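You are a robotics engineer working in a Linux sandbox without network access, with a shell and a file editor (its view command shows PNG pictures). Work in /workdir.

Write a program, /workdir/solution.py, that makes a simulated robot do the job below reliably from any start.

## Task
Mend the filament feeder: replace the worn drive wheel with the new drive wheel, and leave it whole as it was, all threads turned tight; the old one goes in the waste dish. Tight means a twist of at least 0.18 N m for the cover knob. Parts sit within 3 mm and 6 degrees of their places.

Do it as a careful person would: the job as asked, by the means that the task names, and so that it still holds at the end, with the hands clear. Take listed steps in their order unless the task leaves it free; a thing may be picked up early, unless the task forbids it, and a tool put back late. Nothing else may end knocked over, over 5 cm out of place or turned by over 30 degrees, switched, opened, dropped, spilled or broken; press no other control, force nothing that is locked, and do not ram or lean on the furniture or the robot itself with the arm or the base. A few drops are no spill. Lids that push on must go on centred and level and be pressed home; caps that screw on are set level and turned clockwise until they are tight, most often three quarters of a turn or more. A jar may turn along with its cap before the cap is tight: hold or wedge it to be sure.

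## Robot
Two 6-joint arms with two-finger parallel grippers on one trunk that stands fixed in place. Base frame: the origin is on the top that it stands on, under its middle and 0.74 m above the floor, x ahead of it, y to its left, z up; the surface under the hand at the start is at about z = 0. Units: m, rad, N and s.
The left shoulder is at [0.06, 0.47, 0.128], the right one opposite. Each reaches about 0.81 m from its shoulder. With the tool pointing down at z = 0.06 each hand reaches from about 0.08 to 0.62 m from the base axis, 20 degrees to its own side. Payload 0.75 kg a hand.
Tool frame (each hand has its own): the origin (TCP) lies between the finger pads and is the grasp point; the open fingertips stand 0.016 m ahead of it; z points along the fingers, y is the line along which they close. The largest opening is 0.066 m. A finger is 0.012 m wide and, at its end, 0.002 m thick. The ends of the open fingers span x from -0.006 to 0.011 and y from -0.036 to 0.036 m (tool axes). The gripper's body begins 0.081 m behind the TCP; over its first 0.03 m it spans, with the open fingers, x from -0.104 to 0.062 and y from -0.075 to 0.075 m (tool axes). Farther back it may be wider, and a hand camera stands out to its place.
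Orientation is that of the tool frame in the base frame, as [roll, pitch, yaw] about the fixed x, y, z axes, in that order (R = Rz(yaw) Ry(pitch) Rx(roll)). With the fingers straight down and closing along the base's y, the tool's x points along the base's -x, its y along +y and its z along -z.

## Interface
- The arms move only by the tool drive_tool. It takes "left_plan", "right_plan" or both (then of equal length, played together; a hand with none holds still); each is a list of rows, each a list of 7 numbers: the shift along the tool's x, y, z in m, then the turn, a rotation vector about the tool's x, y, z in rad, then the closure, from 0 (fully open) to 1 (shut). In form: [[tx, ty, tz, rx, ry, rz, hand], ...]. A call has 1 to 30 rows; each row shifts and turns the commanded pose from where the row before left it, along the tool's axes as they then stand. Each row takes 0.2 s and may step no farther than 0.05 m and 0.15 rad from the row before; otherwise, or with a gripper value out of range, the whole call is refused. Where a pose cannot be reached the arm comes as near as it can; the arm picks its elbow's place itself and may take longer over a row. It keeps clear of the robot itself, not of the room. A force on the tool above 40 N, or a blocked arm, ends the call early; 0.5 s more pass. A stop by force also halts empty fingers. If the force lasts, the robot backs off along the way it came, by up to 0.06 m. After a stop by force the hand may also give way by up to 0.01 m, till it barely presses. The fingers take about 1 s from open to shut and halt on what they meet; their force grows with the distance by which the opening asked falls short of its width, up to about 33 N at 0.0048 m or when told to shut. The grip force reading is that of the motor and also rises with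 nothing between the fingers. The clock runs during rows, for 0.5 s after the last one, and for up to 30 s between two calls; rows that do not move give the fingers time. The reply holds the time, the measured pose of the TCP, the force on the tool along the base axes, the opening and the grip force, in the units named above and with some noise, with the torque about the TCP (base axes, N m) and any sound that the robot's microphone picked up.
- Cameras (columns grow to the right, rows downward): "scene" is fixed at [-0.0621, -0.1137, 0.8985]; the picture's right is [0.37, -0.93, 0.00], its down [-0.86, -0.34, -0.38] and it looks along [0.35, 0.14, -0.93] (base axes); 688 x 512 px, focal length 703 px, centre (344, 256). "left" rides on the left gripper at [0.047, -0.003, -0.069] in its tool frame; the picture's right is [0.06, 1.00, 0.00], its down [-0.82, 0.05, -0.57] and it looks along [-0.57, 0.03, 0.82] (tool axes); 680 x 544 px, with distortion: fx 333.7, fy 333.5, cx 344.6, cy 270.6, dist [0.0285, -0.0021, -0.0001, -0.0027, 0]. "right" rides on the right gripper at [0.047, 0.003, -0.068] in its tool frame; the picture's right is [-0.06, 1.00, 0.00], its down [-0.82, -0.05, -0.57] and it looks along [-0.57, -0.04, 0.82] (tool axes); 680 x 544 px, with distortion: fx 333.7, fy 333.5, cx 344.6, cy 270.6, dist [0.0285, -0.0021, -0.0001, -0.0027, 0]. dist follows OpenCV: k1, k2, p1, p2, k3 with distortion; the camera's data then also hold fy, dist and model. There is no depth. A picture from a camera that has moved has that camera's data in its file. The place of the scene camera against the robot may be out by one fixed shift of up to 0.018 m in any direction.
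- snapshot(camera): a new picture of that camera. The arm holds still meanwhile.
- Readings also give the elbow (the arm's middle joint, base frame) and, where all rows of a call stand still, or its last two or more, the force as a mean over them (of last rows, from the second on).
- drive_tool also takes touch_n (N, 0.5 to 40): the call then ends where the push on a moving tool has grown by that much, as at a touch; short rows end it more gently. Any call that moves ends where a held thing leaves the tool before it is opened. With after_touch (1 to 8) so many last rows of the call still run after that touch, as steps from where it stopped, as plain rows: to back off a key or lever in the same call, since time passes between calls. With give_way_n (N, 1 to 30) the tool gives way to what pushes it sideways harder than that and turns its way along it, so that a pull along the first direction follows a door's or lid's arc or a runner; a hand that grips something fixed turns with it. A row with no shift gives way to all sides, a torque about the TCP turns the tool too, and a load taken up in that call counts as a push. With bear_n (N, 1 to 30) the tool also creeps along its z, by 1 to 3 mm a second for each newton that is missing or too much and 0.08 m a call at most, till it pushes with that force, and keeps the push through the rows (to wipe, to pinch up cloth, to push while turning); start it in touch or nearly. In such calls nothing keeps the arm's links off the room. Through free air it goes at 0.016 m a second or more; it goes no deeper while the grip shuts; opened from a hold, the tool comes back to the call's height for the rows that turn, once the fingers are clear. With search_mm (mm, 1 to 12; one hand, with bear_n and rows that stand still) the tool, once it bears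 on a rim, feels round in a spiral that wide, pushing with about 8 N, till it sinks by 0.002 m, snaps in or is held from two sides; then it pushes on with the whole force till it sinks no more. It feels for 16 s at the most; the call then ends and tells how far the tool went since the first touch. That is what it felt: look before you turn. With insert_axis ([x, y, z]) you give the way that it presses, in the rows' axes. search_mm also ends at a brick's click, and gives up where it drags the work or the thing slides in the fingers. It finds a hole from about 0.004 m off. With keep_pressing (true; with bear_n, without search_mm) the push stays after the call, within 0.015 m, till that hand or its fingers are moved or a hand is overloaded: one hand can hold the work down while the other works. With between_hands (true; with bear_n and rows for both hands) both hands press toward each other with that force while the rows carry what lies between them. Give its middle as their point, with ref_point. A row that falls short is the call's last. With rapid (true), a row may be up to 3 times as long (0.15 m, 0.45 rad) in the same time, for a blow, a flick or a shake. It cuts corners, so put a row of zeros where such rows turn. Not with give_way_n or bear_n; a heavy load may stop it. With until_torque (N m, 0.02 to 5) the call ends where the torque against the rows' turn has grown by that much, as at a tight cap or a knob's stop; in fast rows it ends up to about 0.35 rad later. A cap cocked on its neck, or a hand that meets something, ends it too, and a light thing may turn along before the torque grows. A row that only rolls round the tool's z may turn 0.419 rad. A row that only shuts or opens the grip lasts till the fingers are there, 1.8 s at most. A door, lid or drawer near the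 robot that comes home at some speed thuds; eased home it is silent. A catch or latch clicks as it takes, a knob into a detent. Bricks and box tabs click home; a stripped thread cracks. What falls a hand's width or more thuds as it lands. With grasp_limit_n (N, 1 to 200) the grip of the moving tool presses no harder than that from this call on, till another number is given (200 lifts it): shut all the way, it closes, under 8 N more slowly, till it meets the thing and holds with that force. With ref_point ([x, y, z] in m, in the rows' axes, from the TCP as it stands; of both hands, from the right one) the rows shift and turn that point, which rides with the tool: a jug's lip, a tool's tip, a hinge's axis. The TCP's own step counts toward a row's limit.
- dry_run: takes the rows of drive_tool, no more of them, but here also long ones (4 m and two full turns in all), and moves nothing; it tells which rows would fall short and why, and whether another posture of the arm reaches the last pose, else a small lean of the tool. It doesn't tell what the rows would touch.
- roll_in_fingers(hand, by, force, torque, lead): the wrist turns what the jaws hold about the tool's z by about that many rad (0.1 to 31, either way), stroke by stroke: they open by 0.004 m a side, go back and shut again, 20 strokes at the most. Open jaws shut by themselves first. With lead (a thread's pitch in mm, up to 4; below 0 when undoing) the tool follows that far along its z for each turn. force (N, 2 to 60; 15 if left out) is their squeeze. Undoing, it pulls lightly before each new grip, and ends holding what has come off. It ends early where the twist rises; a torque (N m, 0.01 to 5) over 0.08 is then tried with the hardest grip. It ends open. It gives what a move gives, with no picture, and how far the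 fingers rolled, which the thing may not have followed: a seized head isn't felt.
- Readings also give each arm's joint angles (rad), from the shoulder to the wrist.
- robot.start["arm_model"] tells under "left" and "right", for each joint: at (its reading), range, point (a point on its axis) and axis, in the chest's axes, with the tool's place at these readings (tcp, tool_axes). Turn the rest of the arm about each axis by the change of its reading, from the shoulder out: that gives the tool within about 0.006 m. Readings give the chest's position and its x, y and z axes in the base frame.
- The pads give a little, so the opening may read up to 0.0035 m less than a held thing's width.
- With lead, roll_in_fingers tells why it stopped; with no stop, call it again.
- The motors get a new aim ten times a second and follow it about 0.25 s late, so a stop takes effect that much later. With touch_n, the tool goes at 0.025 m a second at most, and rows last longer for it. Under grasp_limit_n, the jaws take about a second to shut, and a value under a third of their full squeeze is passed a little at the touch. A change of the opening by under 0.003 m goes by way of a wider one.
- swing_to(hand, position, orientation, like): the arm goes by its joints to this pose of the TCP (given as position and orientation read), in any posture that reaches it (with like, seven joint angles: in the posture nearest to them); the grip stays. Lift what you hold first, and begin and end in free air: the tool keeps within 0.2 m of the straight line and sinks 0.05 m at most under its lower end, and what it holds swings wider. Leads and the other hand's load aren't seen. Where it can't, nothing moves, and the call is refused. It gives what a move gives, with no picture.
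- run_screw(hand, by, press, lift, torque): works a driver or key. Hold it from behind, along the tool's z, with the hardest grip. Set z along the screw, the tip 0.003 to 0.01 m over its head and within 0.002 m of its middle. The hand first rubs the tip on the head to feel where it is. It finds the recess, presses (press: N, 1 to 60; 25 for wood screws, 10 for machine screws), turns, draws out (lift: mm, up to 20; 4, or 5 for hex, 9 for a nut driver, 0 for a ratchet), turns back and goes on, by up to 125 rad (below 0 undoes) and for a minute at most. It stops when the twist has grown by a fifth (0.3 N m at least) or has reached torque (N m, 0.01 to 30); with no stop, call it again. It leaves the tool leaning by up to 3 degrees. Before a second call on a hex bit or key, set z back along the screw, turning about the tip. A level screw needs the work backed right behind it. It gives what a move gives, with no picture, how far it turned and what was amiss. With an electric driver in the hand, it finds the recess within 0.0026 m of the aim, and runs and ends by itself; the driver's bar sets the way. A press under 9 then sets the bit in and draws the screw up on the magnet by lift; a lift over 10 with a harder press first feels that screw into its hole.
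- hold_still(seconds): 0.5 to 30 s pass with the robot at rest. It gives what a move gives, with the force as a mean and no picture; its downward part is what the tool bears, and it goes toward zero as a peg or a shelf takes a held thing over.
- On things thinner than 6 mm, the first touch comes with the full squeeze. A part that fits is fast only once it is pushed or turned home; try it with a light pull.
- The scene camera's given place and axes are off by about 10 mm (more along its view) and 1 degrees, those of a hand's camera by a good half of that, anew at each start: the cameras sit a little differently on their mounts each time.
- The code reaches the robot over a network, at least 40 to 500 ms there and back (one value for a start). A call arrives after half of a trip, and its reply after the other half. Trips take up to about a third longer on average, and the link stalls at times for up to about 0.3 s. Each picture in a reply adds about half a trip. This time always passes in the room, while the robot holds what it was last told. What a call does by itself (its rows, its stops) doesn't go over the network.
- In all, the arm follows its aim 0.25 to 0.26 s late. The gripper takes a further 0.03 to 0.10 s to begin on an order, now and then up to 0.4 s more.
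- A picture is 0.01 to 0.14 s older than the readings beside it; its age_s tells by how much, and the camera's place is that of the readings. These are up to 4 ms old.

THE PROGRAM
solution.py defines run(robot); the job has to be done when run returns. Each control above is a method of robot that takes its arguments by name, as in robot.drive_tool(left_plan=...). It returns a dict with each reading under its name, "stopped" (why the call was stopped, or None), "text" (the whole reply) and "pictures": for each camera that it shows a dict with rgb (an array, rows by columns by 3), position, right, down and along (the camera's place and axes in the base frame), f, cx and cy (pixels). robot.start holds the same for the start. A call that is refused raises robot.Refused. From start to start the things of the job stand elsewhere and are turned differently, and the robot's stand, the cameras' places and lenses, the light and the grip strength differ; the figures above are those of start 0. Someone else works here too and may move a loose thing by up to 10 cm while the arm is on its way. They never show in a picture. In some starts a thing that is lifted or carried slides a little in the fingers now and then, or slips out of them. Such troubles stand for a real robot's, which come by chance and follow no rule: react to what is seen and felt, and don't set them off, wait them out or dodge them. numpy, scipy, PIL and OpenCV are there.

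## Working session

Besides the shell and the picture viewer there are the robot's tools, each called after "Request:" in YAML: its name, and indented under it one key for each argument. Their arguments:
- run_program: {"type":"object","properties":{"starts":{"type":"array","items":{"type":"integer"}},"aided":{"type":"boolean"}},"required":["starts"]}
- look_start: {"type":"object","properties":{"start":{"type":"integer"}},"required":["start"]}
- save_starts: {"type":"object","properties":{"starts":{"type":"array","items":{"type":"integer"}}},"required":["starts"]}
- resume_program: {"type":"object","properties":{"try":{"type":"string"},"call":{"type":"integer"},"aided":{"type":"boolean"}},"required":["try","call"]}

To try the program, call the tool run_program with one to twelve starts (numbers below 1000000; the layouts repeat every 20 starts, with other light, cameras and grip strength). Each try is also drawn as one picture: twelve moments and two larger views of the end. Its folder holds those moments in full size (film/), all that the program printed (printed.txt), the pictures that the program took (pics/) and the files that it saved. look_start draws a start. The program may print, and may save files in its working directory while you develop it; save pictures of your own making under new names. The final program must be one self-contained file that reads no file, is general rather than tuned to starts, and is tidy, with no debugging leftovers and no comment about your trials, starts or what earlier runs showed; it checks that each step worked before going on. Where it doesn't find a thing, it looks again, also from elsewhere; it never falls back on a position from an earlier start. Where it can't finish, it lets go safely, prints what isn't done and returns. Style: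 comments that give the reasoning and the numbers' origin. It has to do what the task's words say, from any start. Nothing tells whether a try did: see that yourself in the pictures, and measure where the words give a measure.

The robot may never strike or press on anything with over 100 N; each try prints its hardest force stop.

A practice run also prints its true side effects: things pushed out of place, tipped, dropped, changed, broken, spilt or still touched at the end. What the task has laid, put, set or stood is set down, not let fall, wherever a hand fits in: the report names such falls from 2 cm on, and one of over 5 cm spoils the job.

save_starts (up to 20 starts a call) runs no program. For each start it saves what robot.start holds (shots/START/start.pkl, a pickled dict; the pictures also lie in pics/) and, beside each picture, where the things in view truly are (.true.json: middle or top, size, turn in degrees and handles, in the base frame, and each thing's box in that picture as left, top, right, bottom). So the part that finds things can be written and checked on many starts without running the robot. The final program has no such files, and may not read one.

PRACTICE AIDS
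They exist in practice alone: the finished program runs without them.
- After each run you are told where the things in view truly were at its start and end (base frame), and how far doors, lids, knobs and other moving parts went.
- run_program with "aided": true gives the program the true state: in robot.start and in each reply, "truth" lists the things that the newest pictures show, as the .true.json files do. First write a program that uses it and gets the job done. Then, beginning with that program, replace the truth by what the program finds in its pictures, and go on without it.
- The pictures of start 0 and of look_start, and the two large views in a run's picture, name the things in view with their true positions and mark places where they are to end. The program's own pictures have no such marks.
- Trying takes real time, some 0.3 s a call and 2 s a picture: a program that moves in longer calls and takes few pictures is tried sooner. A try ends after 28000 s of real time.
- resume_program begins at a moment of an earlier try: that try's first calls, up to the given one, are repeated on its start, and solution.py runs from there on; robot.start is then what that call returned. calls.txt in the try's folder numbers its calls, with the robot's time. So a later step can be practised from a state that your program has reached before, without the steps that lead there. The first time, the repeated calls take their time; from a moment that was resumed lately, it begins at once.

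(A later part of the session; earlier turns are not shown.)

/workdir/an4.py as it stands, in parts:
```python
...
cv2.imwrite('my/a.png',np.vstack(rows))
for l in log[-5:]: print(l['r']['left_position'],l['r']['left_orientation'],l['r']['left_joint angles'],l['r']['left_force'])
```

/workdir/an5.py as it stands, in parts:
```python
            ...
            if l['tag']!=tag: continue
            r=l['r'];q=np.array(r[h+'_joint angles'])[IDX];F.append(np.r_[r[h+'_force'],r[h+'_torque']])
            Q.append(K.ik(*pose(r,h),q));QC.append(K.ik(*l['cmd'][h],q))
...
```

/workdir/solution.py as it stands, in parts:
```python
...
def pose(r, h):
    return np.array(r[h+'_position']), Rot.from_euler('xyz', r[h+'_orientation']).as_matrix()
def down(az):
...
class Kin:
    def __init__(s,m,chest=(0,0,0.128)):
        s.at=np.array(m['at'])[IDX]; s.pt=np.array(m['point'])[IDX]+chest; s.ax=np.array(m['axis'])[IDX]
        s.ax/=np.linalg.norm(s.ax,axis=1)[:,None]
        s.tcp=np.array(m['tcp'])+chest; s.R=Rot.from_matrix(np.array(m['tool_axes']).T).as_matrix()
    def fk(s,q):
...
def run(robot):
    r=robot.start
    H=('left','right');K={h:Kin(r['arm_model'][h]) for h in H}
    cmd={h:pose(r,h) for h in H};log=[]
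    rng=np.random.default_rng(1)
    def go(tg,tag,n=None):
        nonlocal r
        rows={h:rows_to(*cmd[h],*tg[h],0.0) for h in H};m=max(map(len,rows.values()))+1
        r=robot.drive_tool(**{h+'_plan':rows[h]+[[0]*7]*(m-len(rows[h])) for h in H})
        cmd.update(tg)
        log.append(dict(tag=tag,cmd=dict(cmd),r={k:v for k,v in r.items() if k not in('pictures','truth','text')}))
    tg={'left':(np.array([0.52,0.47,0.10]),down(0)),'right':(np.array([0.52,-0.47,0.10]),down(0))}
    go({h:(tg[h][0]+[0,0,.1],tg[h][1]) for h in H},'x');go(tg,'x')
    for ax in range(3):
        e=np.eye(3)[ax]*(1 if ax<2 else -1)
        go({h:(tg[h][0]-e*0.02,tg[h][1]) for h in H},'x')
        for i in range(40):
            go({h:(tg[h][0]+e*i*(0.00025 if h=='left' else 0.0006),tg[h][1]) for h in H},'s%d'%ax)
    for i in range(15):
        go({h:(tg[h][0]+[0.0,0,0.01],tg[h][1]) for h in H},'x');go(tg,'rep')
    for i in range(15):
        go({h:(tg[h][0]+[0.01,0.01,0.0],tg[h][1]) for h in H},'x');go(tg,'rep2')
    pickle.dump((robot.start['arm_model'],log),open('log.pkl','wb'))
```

```bash
cd /workdir; mkdir -p src; cat > src/a_base.py <<'EOF'
import cv2
import numpy as np
from scipy.spatial.transform import Rotation

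inv, norm = np.linalg.inv, np.linalg.norm


class Trouble(Exception):
    """A step could not be done."""


# ------------------------------------------------------------------ frames

def frame(rotation=None, position=(0, 0, 0)):
    T = np.eye(4)
    T[:3, 3] = position
    if rotation is not None:
        T[:3, :3] = rotation
    return T


def shift(x=0.0, y=0.0, z=0.0):
    return frame(None, (x, y, z))


def turn(rotvec):
    return Rotation.from_rotvec(rotvec).as_matrix()


def rotvec(R):
    return Rotation.from_matrix(R).as_rotvec()


def yaw_turn(angle):
    return turn([0, 0, angle])


def twist(x):
    return frame(turn(x[3:]), x[:3])


def apply(T, points):
    return np.asarray(points, float) @ T[:3, :3].T + T[:3, 3]


def wrap(angle):
    return (angle + np.pi) % (2 * np.pi) - np.pi


def hanging(position, heading):
    """Tool pose with the fingers straight down and the camera looking toward `heading`."""
    return frame(yaw_turn(heading) @ np.diag([-1.0, 1.0, -1.0]), position)


def heading_of(T):
    return np.arctan2(-T[1, 0], -T[0, 0])


# ------------------------------------------------------------------ pictures and edge fitting

class View:
    """One picture with its lens model; `pose` is the camera's pose as reported."""

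    def __init__(self, picture):
        self.rgb = picture["rgb"]
        self.img = cv2.GaussianBlur(self.rgb.astype(np.float32), (0, 0), 0.8)
        self.focal = np.array([picture["f"], picture.get("fy", picture["f"])], float)
        self.centre = np.array([picture["cx"], picture["cy"]], float)
        self.dist = np.array(picture.get("dist", np.zeros(5)), float)
        axes = np.array([picture["right"], picture["down"], picture["along"]], float).T
        self.pose = frame(Rotation.from_matrix(axes).as_matrix(), picture["position"])

    def pixel(self, P):
        """Pixels of points given in the camera's frame."""
        x, y = P[..., 0] / P[..., 2], P[..., 1] / P[..., 2]
        k1, k2, p1, p2, k3 = self.dist
        r = np.minimum(x * x + y * y, 4)
        g = 1 + r * (k1 + r * (k2 + r * k3))
        bent = [x * g + 2 * p1 * x * y + p2 * (r + 2 * x * x),
                y * g + p1 * (r + 2 * y * y) + 2 * p2 * x * y]
        return np.stack(bent, -1) * self.focal + self.centre

    def ray(self, pixels):
        """Directions, in the camera's frame and at depth 1, through these pixels."""
        K = np.array([[self.focal[0], 0, self.centre[0]], [0, self.focal[1], self.centre[1]], [0, 0, 1]])
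        flat = cv2.undistortPoints(np.asarray(pixels, float).reshape(-1, 1, 2), K, self.dist)
        return np.c_[flat.reshape(-1, 2), np.ones(len(flat))]

    def on_level(self, pixels, camera, z):
        """Where these pixels' rays meet the height z, for a camera at the pose `camera`."""
        rays = self.ray(pixels) @ camera[:3, :3].T
        return camera[:3, 3] + rays * ((z - camera[2, 3]) / rays[:, 2])[:, None]


def sample(img, pixels):
    return cv2.remap(img, pixels[..., 0].astype(np.float32), pixels[..., 1].astype(np.float32),
                     cv2.INTER_CUBIC, borderMode=cv2.BORDER_REPLICATE)


def line(a, b, step=0.0015):
    """Points along a straight edge, with their tangents."""
    a, b = np.array(a, float), np.array(b, float)
    n = max(3, int(norm(b - a) / step))
    return a + ((np.arange(n) + 0.5) / n)[:, None] * (b - a), np.tile((b - a) / norm(b - a), (n, 1))


def circle(centre, radius, n=24):
    """Points round a level circle, with their tangents."""
    a = (np.arange(n) + 0.5) / n * 2 * np.pi
    return centre + radius * np.c_[np.cos(a), np.sin(a), 0 * a], np.c_[-np.sin(a), np.cos(a), 0 * a]


def join(edges):
    return np.vstack([e[0] for e in edges]), np.vstack([e[1] for e in edges])


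def box_outline(low, high, eye):
    """The edges of a box that form its outline as seen from `eye`."""
    edges = []
    for a in range(3):
        b, c = (a + 1) % 3, (a + 2) % 3
        for end_b, sees_b in ((low, eye[b] < low[b]), (high, eye[b] > high[b])):
            for end_c, sees_c in ((low, eye[c] < low[c]), (high, eye[c] > high[c])):
                if sees_b != sees_c:
                    p, q = np.array(low), np.array(high)
                    p[b] = q[b] = end_b[b]
                    p[c] = q[c] = end_c[c]
                    edges.append(line(p, q))
    return join(edges)


def edge_pixels(view, T, points, tangents):
    """Pixels of edge points, with the edge's direction and normal in the picture."""
    P = apply(T, points)
    at = view.pixel(P)
    along = view.pixel(P + 1e-4 * tangents @ T[:3, :3].T) - at
    along /= norm(along, axis=1)[:, None] + 1e-12
    return at, along, np.c_[along[:, 1], -along[:, 0]]


def seek_edges(view, img, T, points, tangents, reach):
    """For each model point, the strongest nearby step in `img` across the edge."""
    at, along, across = edge_pixels(view, T, points, tangents)
    steps = np.arange(-reach - 1, reach + 1.01, 0.5)
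    probes = at[:, None] + steps[None, :, None] * across[:, None]
    profile = sum(sample(img, probes + k * along[:, None]) for k in (-1.5, 0, 1.5)) / 3
    slope = norm(np.atleast_3d(profile[:, 2:] - profile[:, :-2]), axis=2)
    before, here, after, steps = slope[:, :-2], slope[:, 1:-1], slope[:, 2:], steps[2:-2]
    peaks = here * ((here >= before) & (here > after))
    best = np.arange(len(at)), (peaks * np.exp(-0.5 * (steps / reach) ** 2)).argmax(1)
    vertex = 0.5 * (before[best] - after[best]) / (before[best] - 2 * here[best] + after[best] - 1e-9)
    offset = steps[best[1]] + 0.5 * np.clip(vertex, -1, 1)
    inside = np.all((at > 3) & (at < np.array(img.shape[1::-1]) - 4), axis=1)
    return at + offset[:, None] * across, across, peaks[best] * inside


def fit_edges(view, T, model, reaches, img=None, least=6.0, spread=(0.02, 0.3)):
    """Refine T, a thing's pose in the camera's frame, till its edges lie on the picture's.

    model(eye) gives the edges seen from `eye`; `spread` is the shift and the turn by which the
    first guess may be off. Returns the pose and the share of the edges found within a pixel.
    """
    img = view.img if img is None else img
    guess, x = T, np.zeros(6)
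    prior = 1 / np.r_[np.ones(3) * spread[0], np.ones(3) * spread[1]] ** 2
    for reach in reaches:
        points, tangents = model(inv(T)[:3, 3])
        found, across, strength = seek_edges(view, img, T, points, tangents, reach)
        seen = strength > least

        def misfit(x):
            return ((view.pixel(apply(guess @ twist(x), points)) - found) * across).sum(1)

        for k in range(4):
            r = misfit(x)
            J = np.array([(misfit(x + 1e-6 * e) - r) / 1e-6 for e in np.eye(6)]).T
            weight = seen / (1 + (r / max(0.5, reach / (3 + k))) ** 2) ** 2
            x = x - np.linalg.solve(J.T @ (J * weight[:, None]) + np.diag(prior),
                                    J.T @ (weight * r) + prior * x)
        T = guess @ twist(x)
    return T, np.mean(seen & (np.abs(misfit(x)) < 1))
EOF
cat > src/b_arm.py <<'EOF'


# ------------------------------------------------------------------ the hands

OPENING = 0.066             # widest opening
TIP = 0.016                 # the fingertips stand this far ahead of the TCP
PAD = 0.005                 # the middle of the pads lies this far toward the camera from the roll axis
JOINTS = [0, 1, 3, 4, 5, 6]  # the third of the seven joint readings is a dummy
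# By how much (rad) each joint trails its command through friction; measured with small steps.
DEAD_BAND = np.array([0.0025, 0.019, 0.006, 0.002, 0.003, 0.0025])
# Steps (rad) below which a joint is left alone: it would not make them cleanly.
LEAST_STEP = np.array([0.0005, 0.003, 0.001, 0.001, 0.001, 0.003])


def finger_edges():
    """Outline of the open fingers' ends in the tool's frame, measured in hand pictures."""
    edges = []
    for side in (-1, 1):
        near, far = np.array([0.01035, side * 0.033, TIP]), np.array([0.0002, side * 0.033, TIP])
        back = near + [0, side * 0.00125, 0]
        outer, inner = np.array([0.244, side * 0.2885, -1]), np.array([-0.177, 0, -1])
        for a, b, step in ((back + 0.013 * outer, back + 0.002 * outer, 0.0007),
                           (0.85 * near + 0.15 * far, 0.15 * near + 0.85 * far, 0.0006),
                           (far + 0.003 * inner, far + 0.022 * inner, 0.0012)):
            edges.append(line(a, b, step) if side < 0 else line(b, a, step))
    return join(edges)


class Arm:
    """One arm. Its poses are true ones: the readings, corrected by what the camera has shown."""

    def __init__(self, robot, side):
        self.robot, self.side = robot, side
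        model = robot.start["arm_model"][side]
        chest = np.array(robot.start["chest position"])
        self.home = np.array(model["at"])[JOINTS]
        self.pivots = np.array(model["point"])[JOINTS] + chest
        self.axes = np.array(model["axis"])[JOINTS]
        self.axes /= norm(self.axes, axis=1)[:, None]
        self.home_tool = frame(Rotation.from_matrix(np.array(model["tool_axes"]).T).as_matrix(),
                               model["tcp"] + chest)
        self.shoulder = self.pivots[1]
        self.slack = np.zeros(6)      # command minus reading, joint by joint
        self.error = np.zeros(6)      # true minus read pose, in axes that swing with the arm
        self.closure = 0.0
        self.note(robot.start)
        self.stated_mount = inv(self.reading) @ View(robot.start["pictures"][side]).pose
        self.mount = self.stated_mount

    # ---- kinematics

    def forward(self, q):
        """Tool pose and Jacobian at these joint angles."""
        T, axes, pivots = np.eye(4), [], []
        for axis, pivot, angle in zip(self.axes, self.pivots, q - self.home):
            axes.append(T[:3, :3] @ axis)
            pivots.append(apply(T, pivot))
            R = turn(axis * angle)
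            T = T @ frame(R, pivot - R @ pivot)
        T = T @ self.home_tool
        return T, np.c_[np.cross(axes, T[:3, 3] - np.array(pivots)), axes].T

    @staticmethod
    def gap(T, goal):
        return np.r_[goal[:3, 3] - T[:3, 3], rotvec(goal[:3, :3] @ T[:3, :3].T)]

    def inverse(self, goal, q):
        for _ in range(30):
            T, J = self.forward(q)
            gap = self.gap(T, goal)
            if norm(gap) < 1e-6:
                return q
            step = np.linalg.solve(J.T @ J + 1e-6 * np.eye(6), J.T @ gap)
            q = q + step * min(1, 0.3 / norm(step))
        raise Trouble(f"a place is beyond the {self.side} arm's reach")

    def bearing(self, point):
        return np.arctan2(point[1] - self.shoulder[1], point[0] - self.shoulder[0])

    def span(self, point):
        return norm(np.asarray(point)[:2] - self.shoulder[:2])

    def corrected(self, T, sign):
        swing = yaw_turn(self.bearing(T[:3, 3]))
        return frame(turn(sign * swing @ self.error[3:]) @ T[:3, :3], T[:3, 3] + sign * swing @ self.error[:3])

    @property
    def pose(self):
        return self.corrected(self.reading, 1)

    def truly_at(self, T):
        """Learn the readings' error from a true pose that a picture has shown."""
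        swing = yaw_turn(self.bearing(self.reading[:3, 3]))
        self.error = (self.gap(self.reading, T).reshape(2, 3) @ swing).ravel()

    # ---- talking to the robot

    def note(self, reply):
        self.reply = reply
        R = Rotation.from_euler("xyz", reply[self.side + "_orientation"]).as_matrix()
        self.reading = frame(R, reply[self.side + "_position"])
        self.q = self.inverse(self.reading, np.array(reply[self.side + "_joint angles"])[JOINTS])
        self.width = reply[self.side + "_gripper_width"]

    def send(self, commands, rest=1, **options):
        """Command these joint angles in turn; rows are steps from the last commanded pose."""
        before, rows = self.q, []
        last = self.forward(self.q + self.slack)[0]
        for command in commands:
            T = self.forward(command)[0]
            step = inv(last) @ T
            x = np.r_[step[:3, 3], rotvec(step[:3, :3])]
            n = int(max(norm(x[:3]) / 0.045, norm(x[3:]) / 0.14)) + 1
            rows += [[*map(float, x / n), self.closure]] * n
            last = T
        rows += [[0.0] * 6 + [self.closure]] * rest
        for first in range(0, len(rows), 30):
            self.note(self.robot.drive_tool(**{self.side + "_plan": rows[first:first + 30]}, **options))
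            if self.reply["stopped"]:
                print(f"{self.side} arm stopped: {self.reply['stopped']}")
                self.slack = np.zeros(6)
                return False
        self.slack = commands[-1] - self.q
        self.moved = self.q - before
        return True

    def move(self, goal, step=0.025, **options):
        """Go straight to a true pose, each joint being led by its dead band."""
        start, goal = self.reading, self.corrected(goal, -1)
        gap = self.gap(start, goal)
        n = int(max(norm(gap[:3]) / step, norm(gap[3:]) / 0.11)) + 1
        q, commands = self.q, []
        for share in np.arange(1, n + 1) / n:
            T = frame(turn(share * gap[3:]) @ start[:3, :3], start[:3, 3] + share * gap[:3])
            change = self.inverse(T, q) - q if n > 1 else self.clean_step(self.inverse(T, q) - q)
            lead = np.sign(change) * (np.abs(change) * n > LEAST_STEP)
            q = q + change
            commands.append(q + lead * DEAD_BAND)
        done = self.send(commands, **options)
        sliding = (lead != 0) & (lead * self.moved > 2 * LEAST_STEP)
        self.slack = np.where(sliding, lead * DEAD_BAND, np.clip(self.slack, -DEAD_BAND, DEAD_BAND))
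        return done

    def clean_step(self, change):
        """Let the other joints make up for steps too small to take, favouring the sideways place."""
        weighted = self.forward(self.q)[1] / np.array([0.3, 0.3, 1, 6, 6, 6])[:, None]
        wanted, free = weighted @ change, np.ones(6, bool)
        while np.any(small := free & (np.abs(change) < LEAST_STEP)):
            free &= ~small
            change = np.zeros(6)
            if free.any():
                change[free] = np.linalg.lstsq(weighted[:, free], wanted, rcond=None)[0]
        return change

    def settle(self, goal, within=0.0005, tries=8):
        """Move, and correct by the readings till the tool stands within `within` of the goal."""
        for _ in range(tries):
            gap = self.gap(self.pose, goal)
            if norm(gap[:2]) < within and abs(gap[2]) < 2 * within and norm(gap[3:]) < 18 * within:
                return True
            self.move(goal)
        return False

    def grip(self, opening, force=200):
        """Set the fingers to this opening; 0 shuts them on whatever they meet."""
        self.closure = float(np.clip(1 - opening / OPENING, 0, 1))
        before, command = self.q, self.q + self.slack
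        self.note(self.robot.drive_tool(**{self.side + "_plan": [[0.0] * 6 + [self.closure]] * 3},
                                        grasp_limit_n=force))
        self.slack = command - self.q
        return self.width

    def look(self):
        return View(self.robot.snapshot(camera=self.side)["pictures"][self.side])

    @property
    def camera(self):
        return self.pose @ self.mount

    def find_mount(self, view):
        """The camera sits some millimetres off its stated place: measure it on the open fingers."""
        points, tangents = finger_edges()
        shade = np.log(view.img.mean(2) + 8)
        T = inv(self.stated_mount)
        across = edge_pixels(view, T, points, tangents)[2]
        side, depth = np.arange(-0.018, 0.0181, 0.001), np.arange(-0.022, 0.0221, 0.002)
        offsets = np.stack(np.meshgrid(side, side, depth), -1).reshape(-1, 3)
        best = []
        for chunk in np.array_split(offsets, 4):
            at = view.pixel(apply(T, points)[None] + chunk[:, None])
            best.append(np.clip(sample(shade, at + 4 * across) - sample(shade, at - 4 * across), -0.6, 0.6).mean(1))
        T = frame(None, offsets[np.concatenate(best).argmax()]) @ T
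        T, share = fit_edges(view, T, lambda eye: (points, tangents), (6, 4, 2), least=5, spread=(0.02, 0.002))
        if share > 0.85:
            self.mount = inv(T)
        return share > 0.85
EOF
cat > src/c_try.py <<'EOF'

COVER_LOW, COVER_HIGH = (-0.040, -0.027, 0.078), (0.040, 0.025, 0.086)
def tealness(img):
    r, g, b = img[..., 0], img[..., 1], img[..., 2]
    return (np.minimum(g, 1.15 * b) - r) / (g + 15)
def fit_cover(v,T):
    t=tealness(v.img);m=(t>.25).astype(np.uint8)
    n,lab,st,cen=cv2.connectedComponentsWithStats(m);k=1+st[1:,4].argmax()
    hull=cv2.convexHull(cv2.findNonZero((lab==k).astype(np.uint8)));M=cv2.moments(hull);c=np.array([M['m10'],M['m01']])/M['m00']
    C=np.array([[x,y,z] for x in(-.04,.04) for y in(-.027,.025) for z in(.078,.086)])
    for i in range(3):
        M2=cv2.moments(cv2.convexHull(v.pixel(apply(T,C)).astype(np.float32)));c2=np.array([M2['m10'],M2['m01']])/M2['m00']
        o=apply(T,C.mean(0));T=frame(None,(v.ray(c)[0]-v.ray(c2)[0])*o[2])@T
    sil=lambda e:box_outline(COVER_LOW,COVER_HIGH,e)
    T,_=fit_edges(v,T,sil,(20,12,8,4),img=np.clip(t,0,.4).astype(np.float32),least=.03)
    return fit_edges(v,T,sil,(3,2,2))
def run(robot):
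    np.set_printoptions(precision=4, suppress=True, linewidth=160)
    truth={o['name']:o for o in robot.start['truth']}
    f=truth['filament feeder'];F=frame(yaw_turn(np.radians(f['yaw'])),[*f['centre'][:2],0])
    arms=sorted((Arm(robot,s) for s in('left','right')),key=lambda a:a.span(F[:3,3]))
    a,b=arms
    b.move(hanging([0.33,np.sign(b.shoulder[1])*.45,.25],0))
    hd=np.radians(f['yaw']); hd=hd if abs(wrap(hd-a.bearing(F[:3,3])))<np.pi/2 else hd-np.pi
    at=lambda x,y,z,d=0:hanging(apply(F,(x,y,z)),hd+d)
    def see():
        v=a.look();T,sh=fit_cover(v,inv(a.camera)@F);old=a.error.copy();a.truly_at(F@inv(T)@inv(a.mount));print('share',sh,'error',a.error[:3]*1000,np.degrees(a.error[3:]))
    a.move(at(0,0,.17));a.settle(at(0,0,.17),.002)
    print('mount',a.find_mount(a.look()),a.gap(a.stated_mount,a.mount))
    see();a.settle(at(0,-.01,.14),.001);see()
    a.settle(at(0,-.0205,.125));see()
    a.settle(at(0,-.0205,.105));see()
    print(a.settle(at(0,-.0205,.105)),a.gap(a.pose,at(0,-.0205,.105)))
    print('width',a.grip(0,25),a.gap(a.pose,at(0,-.0205,.105)));a.look()
    for i in range(4):
        r=robot.roll_in_fingers(hand=a.side,by=-12,force=25,lead=-1.0);a.note(r);print(r['text'].split('left_position')[0],r['text'].split('chest axes')[1],r['stopped'],a.width,a.pose[:3,3],heading_of(a.pose)-hd);a.look()
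        if 'off' in r['text']: break
EOF
cat > src/z_dev.py <<'EOF'


import pickle as _pk
_run=run
class _Spy:
    def __init__(s,r): s.r=r;s.start=r.start;s.Refused=r.Refused;s.n=0
    def __getattr__(s,k):
        def f(**kw):
            s.n+=1;out=getattr(s.r,k)(**kw);_LOG.append(('call',s.n,k,kw,{a:b for a,b in out.items() if a not in('pictures','truth')}));_N[0]=s.n
            return out
        return f
_LOG=[];_N=[0];_VIEWS=[]
_look=Arm.look
def _l(self):
    pic=self.robot.snapshot(camera=self.side)['pictures'][self.side]
    _LOG.append(('look',_N[0],self.side,dict(pic=dict(pic,rgb=cv2.imencode('.png',pic['rgb'])[1]),pose=self.pose,mount=self.mount,reading=self.reading,width=self.width)))
    return View(pic)
Arm.look=_l
_print=print
def print(*a,**k): _print('[%d]'%_N[0],*a,**k)
def run(robot):
    try: _run(_Spy(robot))
    finally: _pk.dump(_LOG,open('log.pkl','wb'))
EOF
cat src/a_base.py src/b_arm.py src/c_try.py src/z_dev.py > solution.py; python3 -c "import solution"
```

```text
(no output)
```

Request:
run_program:
  starts: [1]
  aided: true

```text
start 1: the program ran to its end; ended at 299 s after 35 calls; force stops 0; side effects: none; picture: runs/008_start1/film.png
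truly, at the start (base frame, m): filament feeder middle [0.211, -0.014, 0.05], turned 120.0 degrees; new drive wheel middle [0.227, 0.134, 0.008], turned 85.0 degrees; feeder cover middle [0.212, -0.013, 0.082], turned 120.0 degrees; cover knob middle [0.228, -0.004, 0.092], turned 120.0 degrees; worn drive wheel middle [0.211, -0.014, 0.068], turned 120.0 degrees; waste top [0.269, -0.185, 0.004], turned 72.0 degrees; waste dish middle [0.269, -0.185, 0.011], turned 72.0 degrees; spares dish middle [0.325, 0.2, 0.007], turned 67.0 degrees
truly, at the end (base frame, m): filament feeder middle [0.212, -0.015, 0.05], turned 120.0 degrees; new drive wheel middle [0.227, 0.134, 0.008], turned 85.0 degrees; feeder cover middle [0.213, -0.014, 0.082], turned 120.0 degrees; cover knob middle [0.23, -0.005, 0.094], turned 102.0 degrees; waste dish middle [0.269, -0.185, 0.011], turned 72.0 degrees; spares dish middle [0.325, 0.2, 0.007], turned 67.0 degrees
[5] mount True [-0.0001  0.0016  0.0028  0.0005 -0.0002 -0.0012]
[6] share 0.907608695652174 error [ 4.1836  2.719  -0.993 ] [-1.31   -1.4149  1.6949]
[9] share 0.9021739130434783 error [ 3.7094  2.7234 -1.3892] [-0.9366 -1.9033  1.6348]
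[18] share 0.8152173913043478 error [ 3.9144  3.5087 -0.6579] [-1.5606 -1.6122  1.6095]
[24] share 0.7663043478260869 error [ 3.9766  3.3475 -0.8493] [-1.6379 -1.4452  1.7293]
[25] True [-0.0003 -0.0001  0.0004  0.0028  0.0018 -0.0004]
[26] width 0.0259 [ 0.0002 -0.0003 -0.0024  0.0044 -0.0007 -0.0044]
[28] time_s: 97.0
 : [[1.0, 0.0, 0.0], [0.0, 1.0, 0.0], [0.0, 0.0, 1.0]]
fingers rolled: -2.845
strokes: 4 None 0.0659 [ 0.2269 -0.0034  0.1065] -4.505982722425015
[30] time_s: 148.6
 : [[1.0, 0.0, 0.0], [0.0, 1.0, 0.0], [0.0, 0.0, 1.0]]
fingers rolled: -1.484
strokes: 4
stopped: the arm has no room for the strokes the arm has no room for the strokes 0.0259 [ 0.2286 -0.0031  0.1127] -4.489886086676579
[32] time_s: 231.2
 : [[1.0, 0.0, 0.0], [0.0, 1.0, 0.0], [0.0, 0.0, 1.0]]
fingers rolled: -3.176
strokes: 4 None 0.0659 [ 0.2291 -0.0024  0.1064] -4.06800482411032
[34] time_s: 298.4
 : [[1.0, 0.0, 0.0], [0.0, 1.0, 0.0], [0.0, 0.0, 1.0]]
fingers rolled: -4.852
strokes: 5 None 0.041 [ 0.2292 -0.0031  0.1065] -4.432796527841463
```

View /workdir/runs/008_start1/film.png

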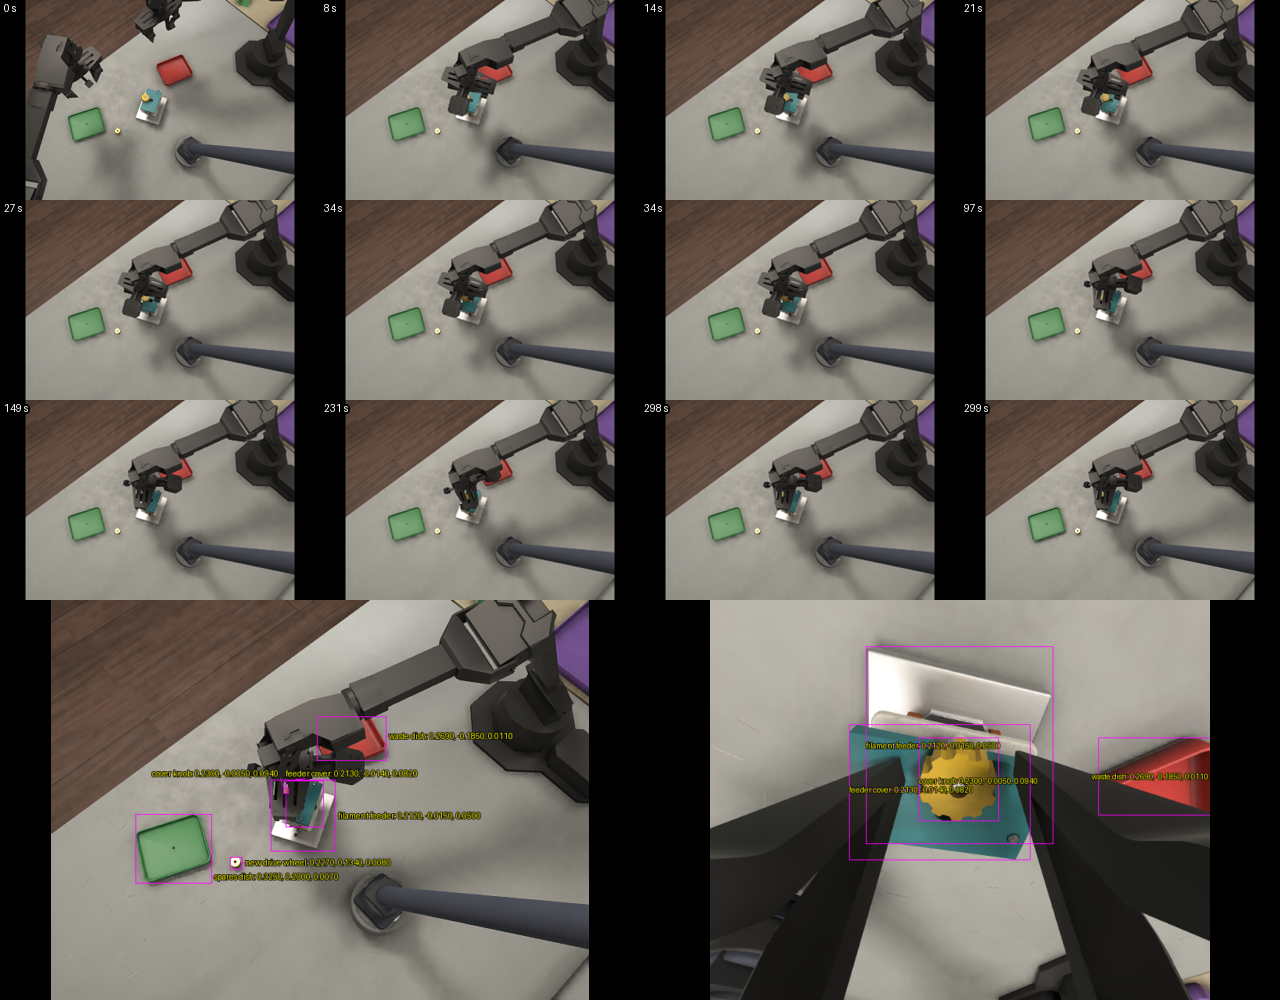

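```bash
cd /workdir; cat > dv.py <<'EOF'
import pickle,cv2,numpy as np,sys,glob
np.set_printoptions(precision=4, suppress=True, linewidth=170)
def load(run): return pickle.load(open(f'runs/{run}/log.pkl','rb'))
def looks(run):
    out=[]
    for e in load(run):
        if e[0]=='look':
            d=dict(e[3]);d['pic']=dict(d['pic'],rgb=cv2.imdecode(d['pic']['rgb'],1));d['n']=e[1];d['side']=e[2];out.append(d)
    return out
def sheet(ims,cols,name='my/a.png'):
    ims=list(ims)
    while len(ims)%cols: ims.append(np.zeros_like(ims[0]))
    cv2.imwrite(name,np.vstack([np.hstack(ims[i:i+cols]) for i in range(0,len(ims),cols)]))
def show(run,ns=None,box=(140,0,540,400),k=1.0,cols=4):
    ims=[]
    for d in looks(run):
        if (ns is None or d['n'] in ns) and d['side']!='scene':
            im=d['pic']['rgb'][box[1]:box[3],box[0]:box[2],::-1];im=cv2.resize(im,None,fx=k,fy=k,interpolation=cv2.INTER_CUBIC if k>1 else cv2.INTER_AREA)
            cv2.putText(im,str(d['n']),(4,18),0,.6,(0,0,255),2);ims.append(im)
    sheet(ims,cols)
EOF
python3 -c "
from dv import *
show('008_start1',range(24,40),k=1.2,cols=3)
for e in load('008_start1'):
    if e[0]=='call' and e[1] in(26,28,30): print(e[4].get('text','')[e[4].get('text','').find('right_pos'):])
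"
```

```text
right_position: [0.2303, -0.0083, 0.1082]
right_orientation: [3.101, 0.002, -1.073]
right_force: [1.3, 2.9, 0.9]
right_mean force: [-0.97, -2.54, -1.36]
right_torque: [-0.22, 0.31, -0.04]
right_gripper_width: 0.0259
right_grasp_force: 22.7
right_joint angles: [1.206, 0.525, 0.0, 1.213, 0.026, 1.433, -0.866]
right_elbow: [0.1321, -0.281, 0.358]
right joints allow a turn about the tool's z of: [3.84, -2.094]
chest position: [-0.0001, 0.0, 0.128]
chest axes: [[1.0, 0.0, 0.0], [0.0, 1.0, 0.0], [0.0, 0.0, 1.0]]
right_position: [0.2287, -0.0083, 0.1073]
right_orientation: [3.135, 0.032, 0.7]
right_force: [2.1, 3.0, 2.1]
right_mean force: [1.46, 3.41, 1.37]
right_torque: [-0.21, 0.13, 0.05]
right_gripper_width: 0.0659
right_grasp_force: 0.0
right_joint angles: [1.216, 0.525, 0.0, 1.216, 0.009, 1.429, -2.627]
right_elbow: [0.1301, -0.2809, 0.3581]
chest position: [-0.0001, 0.0, 0.128]
chest axes: [[1.0, 0.0, 0.0], [0.0, 1.0, 0.0], [0.0, 0.0, 1.0]]
fingers rolled: -2.845
strokes: 4
right_position: [0.2304, -0.008, 0.1135]
right_orientation: [3.128, 0.024, 0.716]
right_force: [-0.1, 0.2, -2.1]
right_torque: [-0.08, -0.06, -0.01]
right_gripper_width: 0.0259
right_grasp_force: 22.7
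right_joint angles: [1.218, 0.524, 0.0, 1.199, -0.002, 1.447, -2.641]
right_elbow: [0.1301, -0.2809, 0.3581]
chest position: [-0.0001, 0.0, 0.128]
chest axes: [[1.0, 0.0, 0.0], [0.0, 1.0, 0.0], [0.0, 0.0, 1.0]]
fingers rolled: -1.484
strokes: 4
stopped: the arm has no room for the strokes
```

View /workdir/my/a.png

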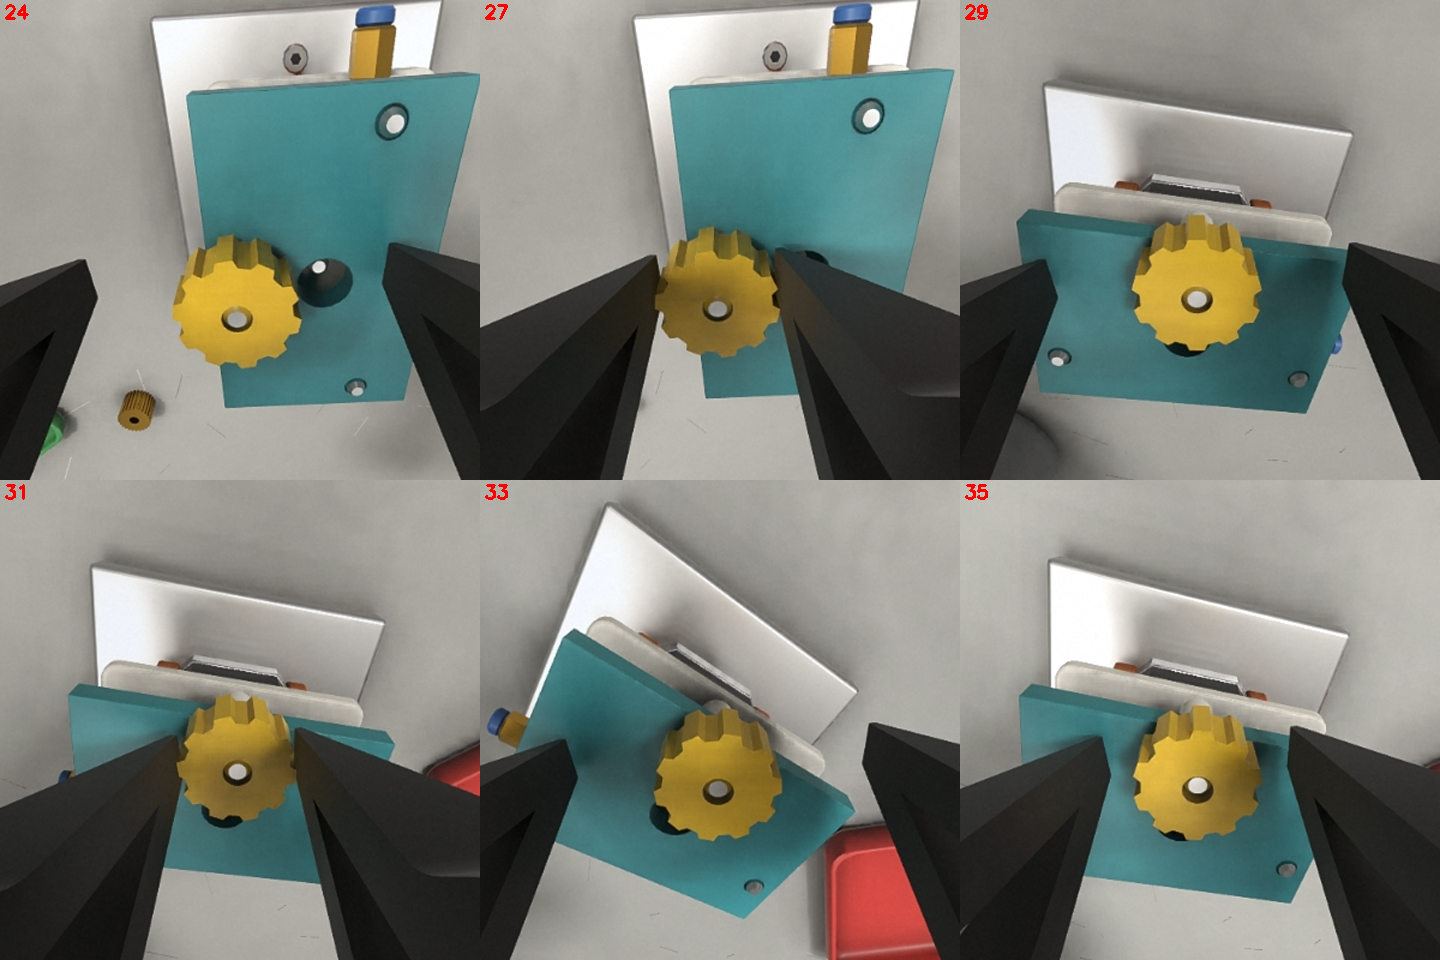

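```bash
cd /workdir
python3 - <<'EOF'
s=open('src/b_arm.py').read()
s=s.replace('''    def look(self):''','''    def roll(self, angle, pace=0.4, **options):
        """Turn the wrist alone; a positive angle is clockwise seen from above."""
        n = int(abs(angle) / pace) + 1
        command = self.q + self.slack
        rows = [[0.0] * 5 + [float(angle / n), self.closure]] * n + [[0.0] * 6 + [self.closure]]
        self.note(self.robot.drive_tool(**{self.side + "_plan": rows}, **options))
        self.slack = command - self.q
        self.slack[5] = 0
        return not self.reply["stopped"]

    def look(self):''')
open('src/b_arm.py','w').write(s)
s=open('src/c_try.py').read()
i=s.index("    a.settle(at(0,-.0205,.125))")
s=s[:i]+'''    h0=-np.pi/2-hd
    a.move(at(0,-.0205,.135,h0));a.settle(at(0,-.0205,.125,h0));see()
    a.grip(.04)
    for i in range(26):
        z=.1045+min(i*.0005,.012)
        ok=a.settle(at(0,-.0205,z,h0),.0007)
        if i%2==0:a.look()
        p0=a.pose[:3,3];w=a.grip(0,20);p1=a.pose[:3,3]
        a.roll(-np.pi);p2=a.pose[:3,3];r=a.reply
        print(i,ok,w,a.width,(p1-p0)*1000,(p2-p0)*1000,r[a.side+'_torque'],[k for k in r if 'sound' in k and r[k]],r['stopped'],r['text'].split('chest axes')[1].split('\\n')[1:])
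        a.grip(.038);a.roll(np.pi)
    a.look()
'''
open('src/c_try.py','w').write(s)
EOF
cat src/a_base.py src/b_arm.py src/c_try.py src/z_dev.py > solution.py
```

```text
(no output)
```

Request:
run_program:
  starts: [1]
  aided: true

```text
start 1: the program ran to its end; ended at 322 s after 185 calls; force stops 0; side effects: none; picture: runs/009_start1/film.png
truly, at the start (base frame, m): filament feeder middle [0.211, -0.014, 0.05], turned 120.0 degrees; new drive wheel middle [0.227, 0.134, 0.008], turned 85.0 degrees; feeder cover middle [0.212, -0.013, 0.082], turned 120.0 degrees; cover knob middle [0.228, -0.004, 0.092], turned 120.0 degrees; worn drive wheel middle [0.211, -0.014, 0.068], turned 120.0 degrees; waste top [0.269, -0.185, 0.004], turned 72.0 degrees; waste dish middle [0.269, -0.185, 0.011], turned 72.0 degrees; spares dish middle [0.325, 0.2, 0.007], turned 67.0 degrees
truly, at the end (base frame, m): filament feeder middle [0.214, -0.014, 0.05], turned 123.0 degrees; new drive wheel middle [0.227, 0.134, 0.008], turned 85.0 degrees; feeder cover middle [0.215, -0.013, 0.082], turned 123.0 degrees; cover knob middle [0.231, -0.002, 0.098], turned -108.0 degrees; worn drive wheel middle [0.214, -0.014, 0.068], turned 123.0 degrees; waste top [0.269, -0.185, 0.004], turned 72.0 degrees; waste dish middle [0.269, -0.185, 0.011], turned 72.0 degrees; spares dish middle [0.325, 0.2, 0.007], turned 67.0 degrees
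rue 0.0253 0.0253 [ 1.7077 -0.1972 -0.1   ] [ 1.9099 -0.9965  0.3   ] [0.12, 0.12, -0.05] [] None []
[53] 4 True 0.0253 0.0253 [ 2.0089 -0.0968  0.1   ] [ 2.1114 -1.3959  0.2   ] [0.01, 0.08, -0.04] [] None []
[58] 5 True 0.0253 0.0253 [ 1.7088 -0.8968 -0.2   ] [1.607  0.0025 0.2   ] [0.5, -0.01, -0.06] [] None []
[67] 6 True 0.0253 0.0253 [ 2.0092 -0.2967  0.7   ] [2.0087 0.0031 1.1   ] [-0.03, 0.2, -0.06] [] None []
[72] 7 True 0.0253 0.0253 [ 1.9091 -0.4968 -0.2   ] [ 1.809  -0.6968  0.    ] [0.26, 0.03, -0.04] [] None []
[78] 8 True 0.0253 0.0253 [ 1.4066 -0.2977  1.    ] [ 1.4069 -0.4975  1.2   ] [0.37, 0.14, -0.05] [] None []
[83] 9 True 0.0256 0.0256 [ 1.71   -1.5964  0.    ] [1.0036 0.5013 1.    ] [0.19, -0.03, -0.08] [] None []
[89] 10 True 0.0253 0.0253 [1.8073 0.3026 0.    ] [ 1.8096 -1.0966  0.6   ] [-0.33, 0.11, -0.06] [] None []
[95] 11 True 0.0253 0.0253 [ 1.4079 -1.0972 -1.1   ] [ 1.3066 -0.5976 -0.6   ] [0.02, 0.16, -0.04] [] None []
[101] 12 True 0.0253 0.0253 [1.4058 0.2021 0.4   ] [ 1.7085 -0.697   0.6   ] [-0.09, 0.04, -0.05] [] None []
[106] 13 True 0.0256 0.0256 [ 2.3128 -1.6955  0.1   ] [0.9018 1.3007 1.4   ] [0.07, -0.09, 0.0] [] None []
[114] 14 True 0.0256 0.0256 [2.0085 0.103  0.7   ] [2.2092 0.2033 1.2   ] [0.24, -0.09, -0.02] [] None []
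[119] 15 True 0.0256 0.0256 [ 2.0108 -1.2962  0.1   ] [ 1.407  -0.5975  0.7   ] [0.31, -0.21, -0.01] [] None []
[125] 16 True 0.0262 0.0262 [ 1.708  -0.3971  0.4   ] [1.6052 1.1019 3.4   ] [-0.27, -0.01, 0.02] [] None []
[131] 17 True 0.0259 0.0259 [ 2.3111 -0.696   0.4   ] [1.9063 1.2023 3.7   ] [-0.05, 0.05, -0.03] [] None []
[138] 18 True 0.0259 0.0259 [2.2092 0.2033 0.    ] [2.2088 0.5031 0.2   ] [0.26, -0.02, -0.03] [] None []
[142] 19 True 0.0259 0.0259 [ 2.3111 -0.696  -0.1   ] [ 2.0089 -0.0968 -0.1   ] [-0.01, -0.02, -0.01] [] None []
[148] 20 True 0.0256 0.0256 [ 1.5083 -1.097   0.7   ] [1.2046 0.4016 2.    ] [0.15, -0.06, 0.01] [] None []
[155] 21 True 0.0256 0.0253 [ 1.9096 -0.7966 -1.7   ] [ 1.9075  0.5027 -1.1   ] [-0.19, 0.06, -0.01] [] None []
[165] 22 True 0.0253 0.0253 [ 2.1099 -0.4965 -0.6   ] [ 2.3113 -0.796  -0.5   ] [0.23, -0.06, 0.02] [] None []
[169] 23 True 0.0253 0.0253 [ 2.4112 -0.496  -0.1   ] [ 2.3105 -0.2963  0.2   ] [0.28, -0.05, -0.02] [] None []
[175] 24 True 0.0253 0.0253 [ 2.1101 -0.5964  1.    ] [ 1.9086 -0.1969  1.8   ] [0.16, -0.14, -0.01] [] None []
[182] 25 True 0.0253 0.0253 [1.9073 0.6026 2.    ] [ 2.0098 -0.6965  2.1   ] [0.18, -0.17, -0.04] [] None []
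```

```bash
cd /workdir; python3 -c "
from dv import *
show('009_start1',None,box=(220,120,480,360),k=1.3,cols=6)"
```

```text
(no output)
```

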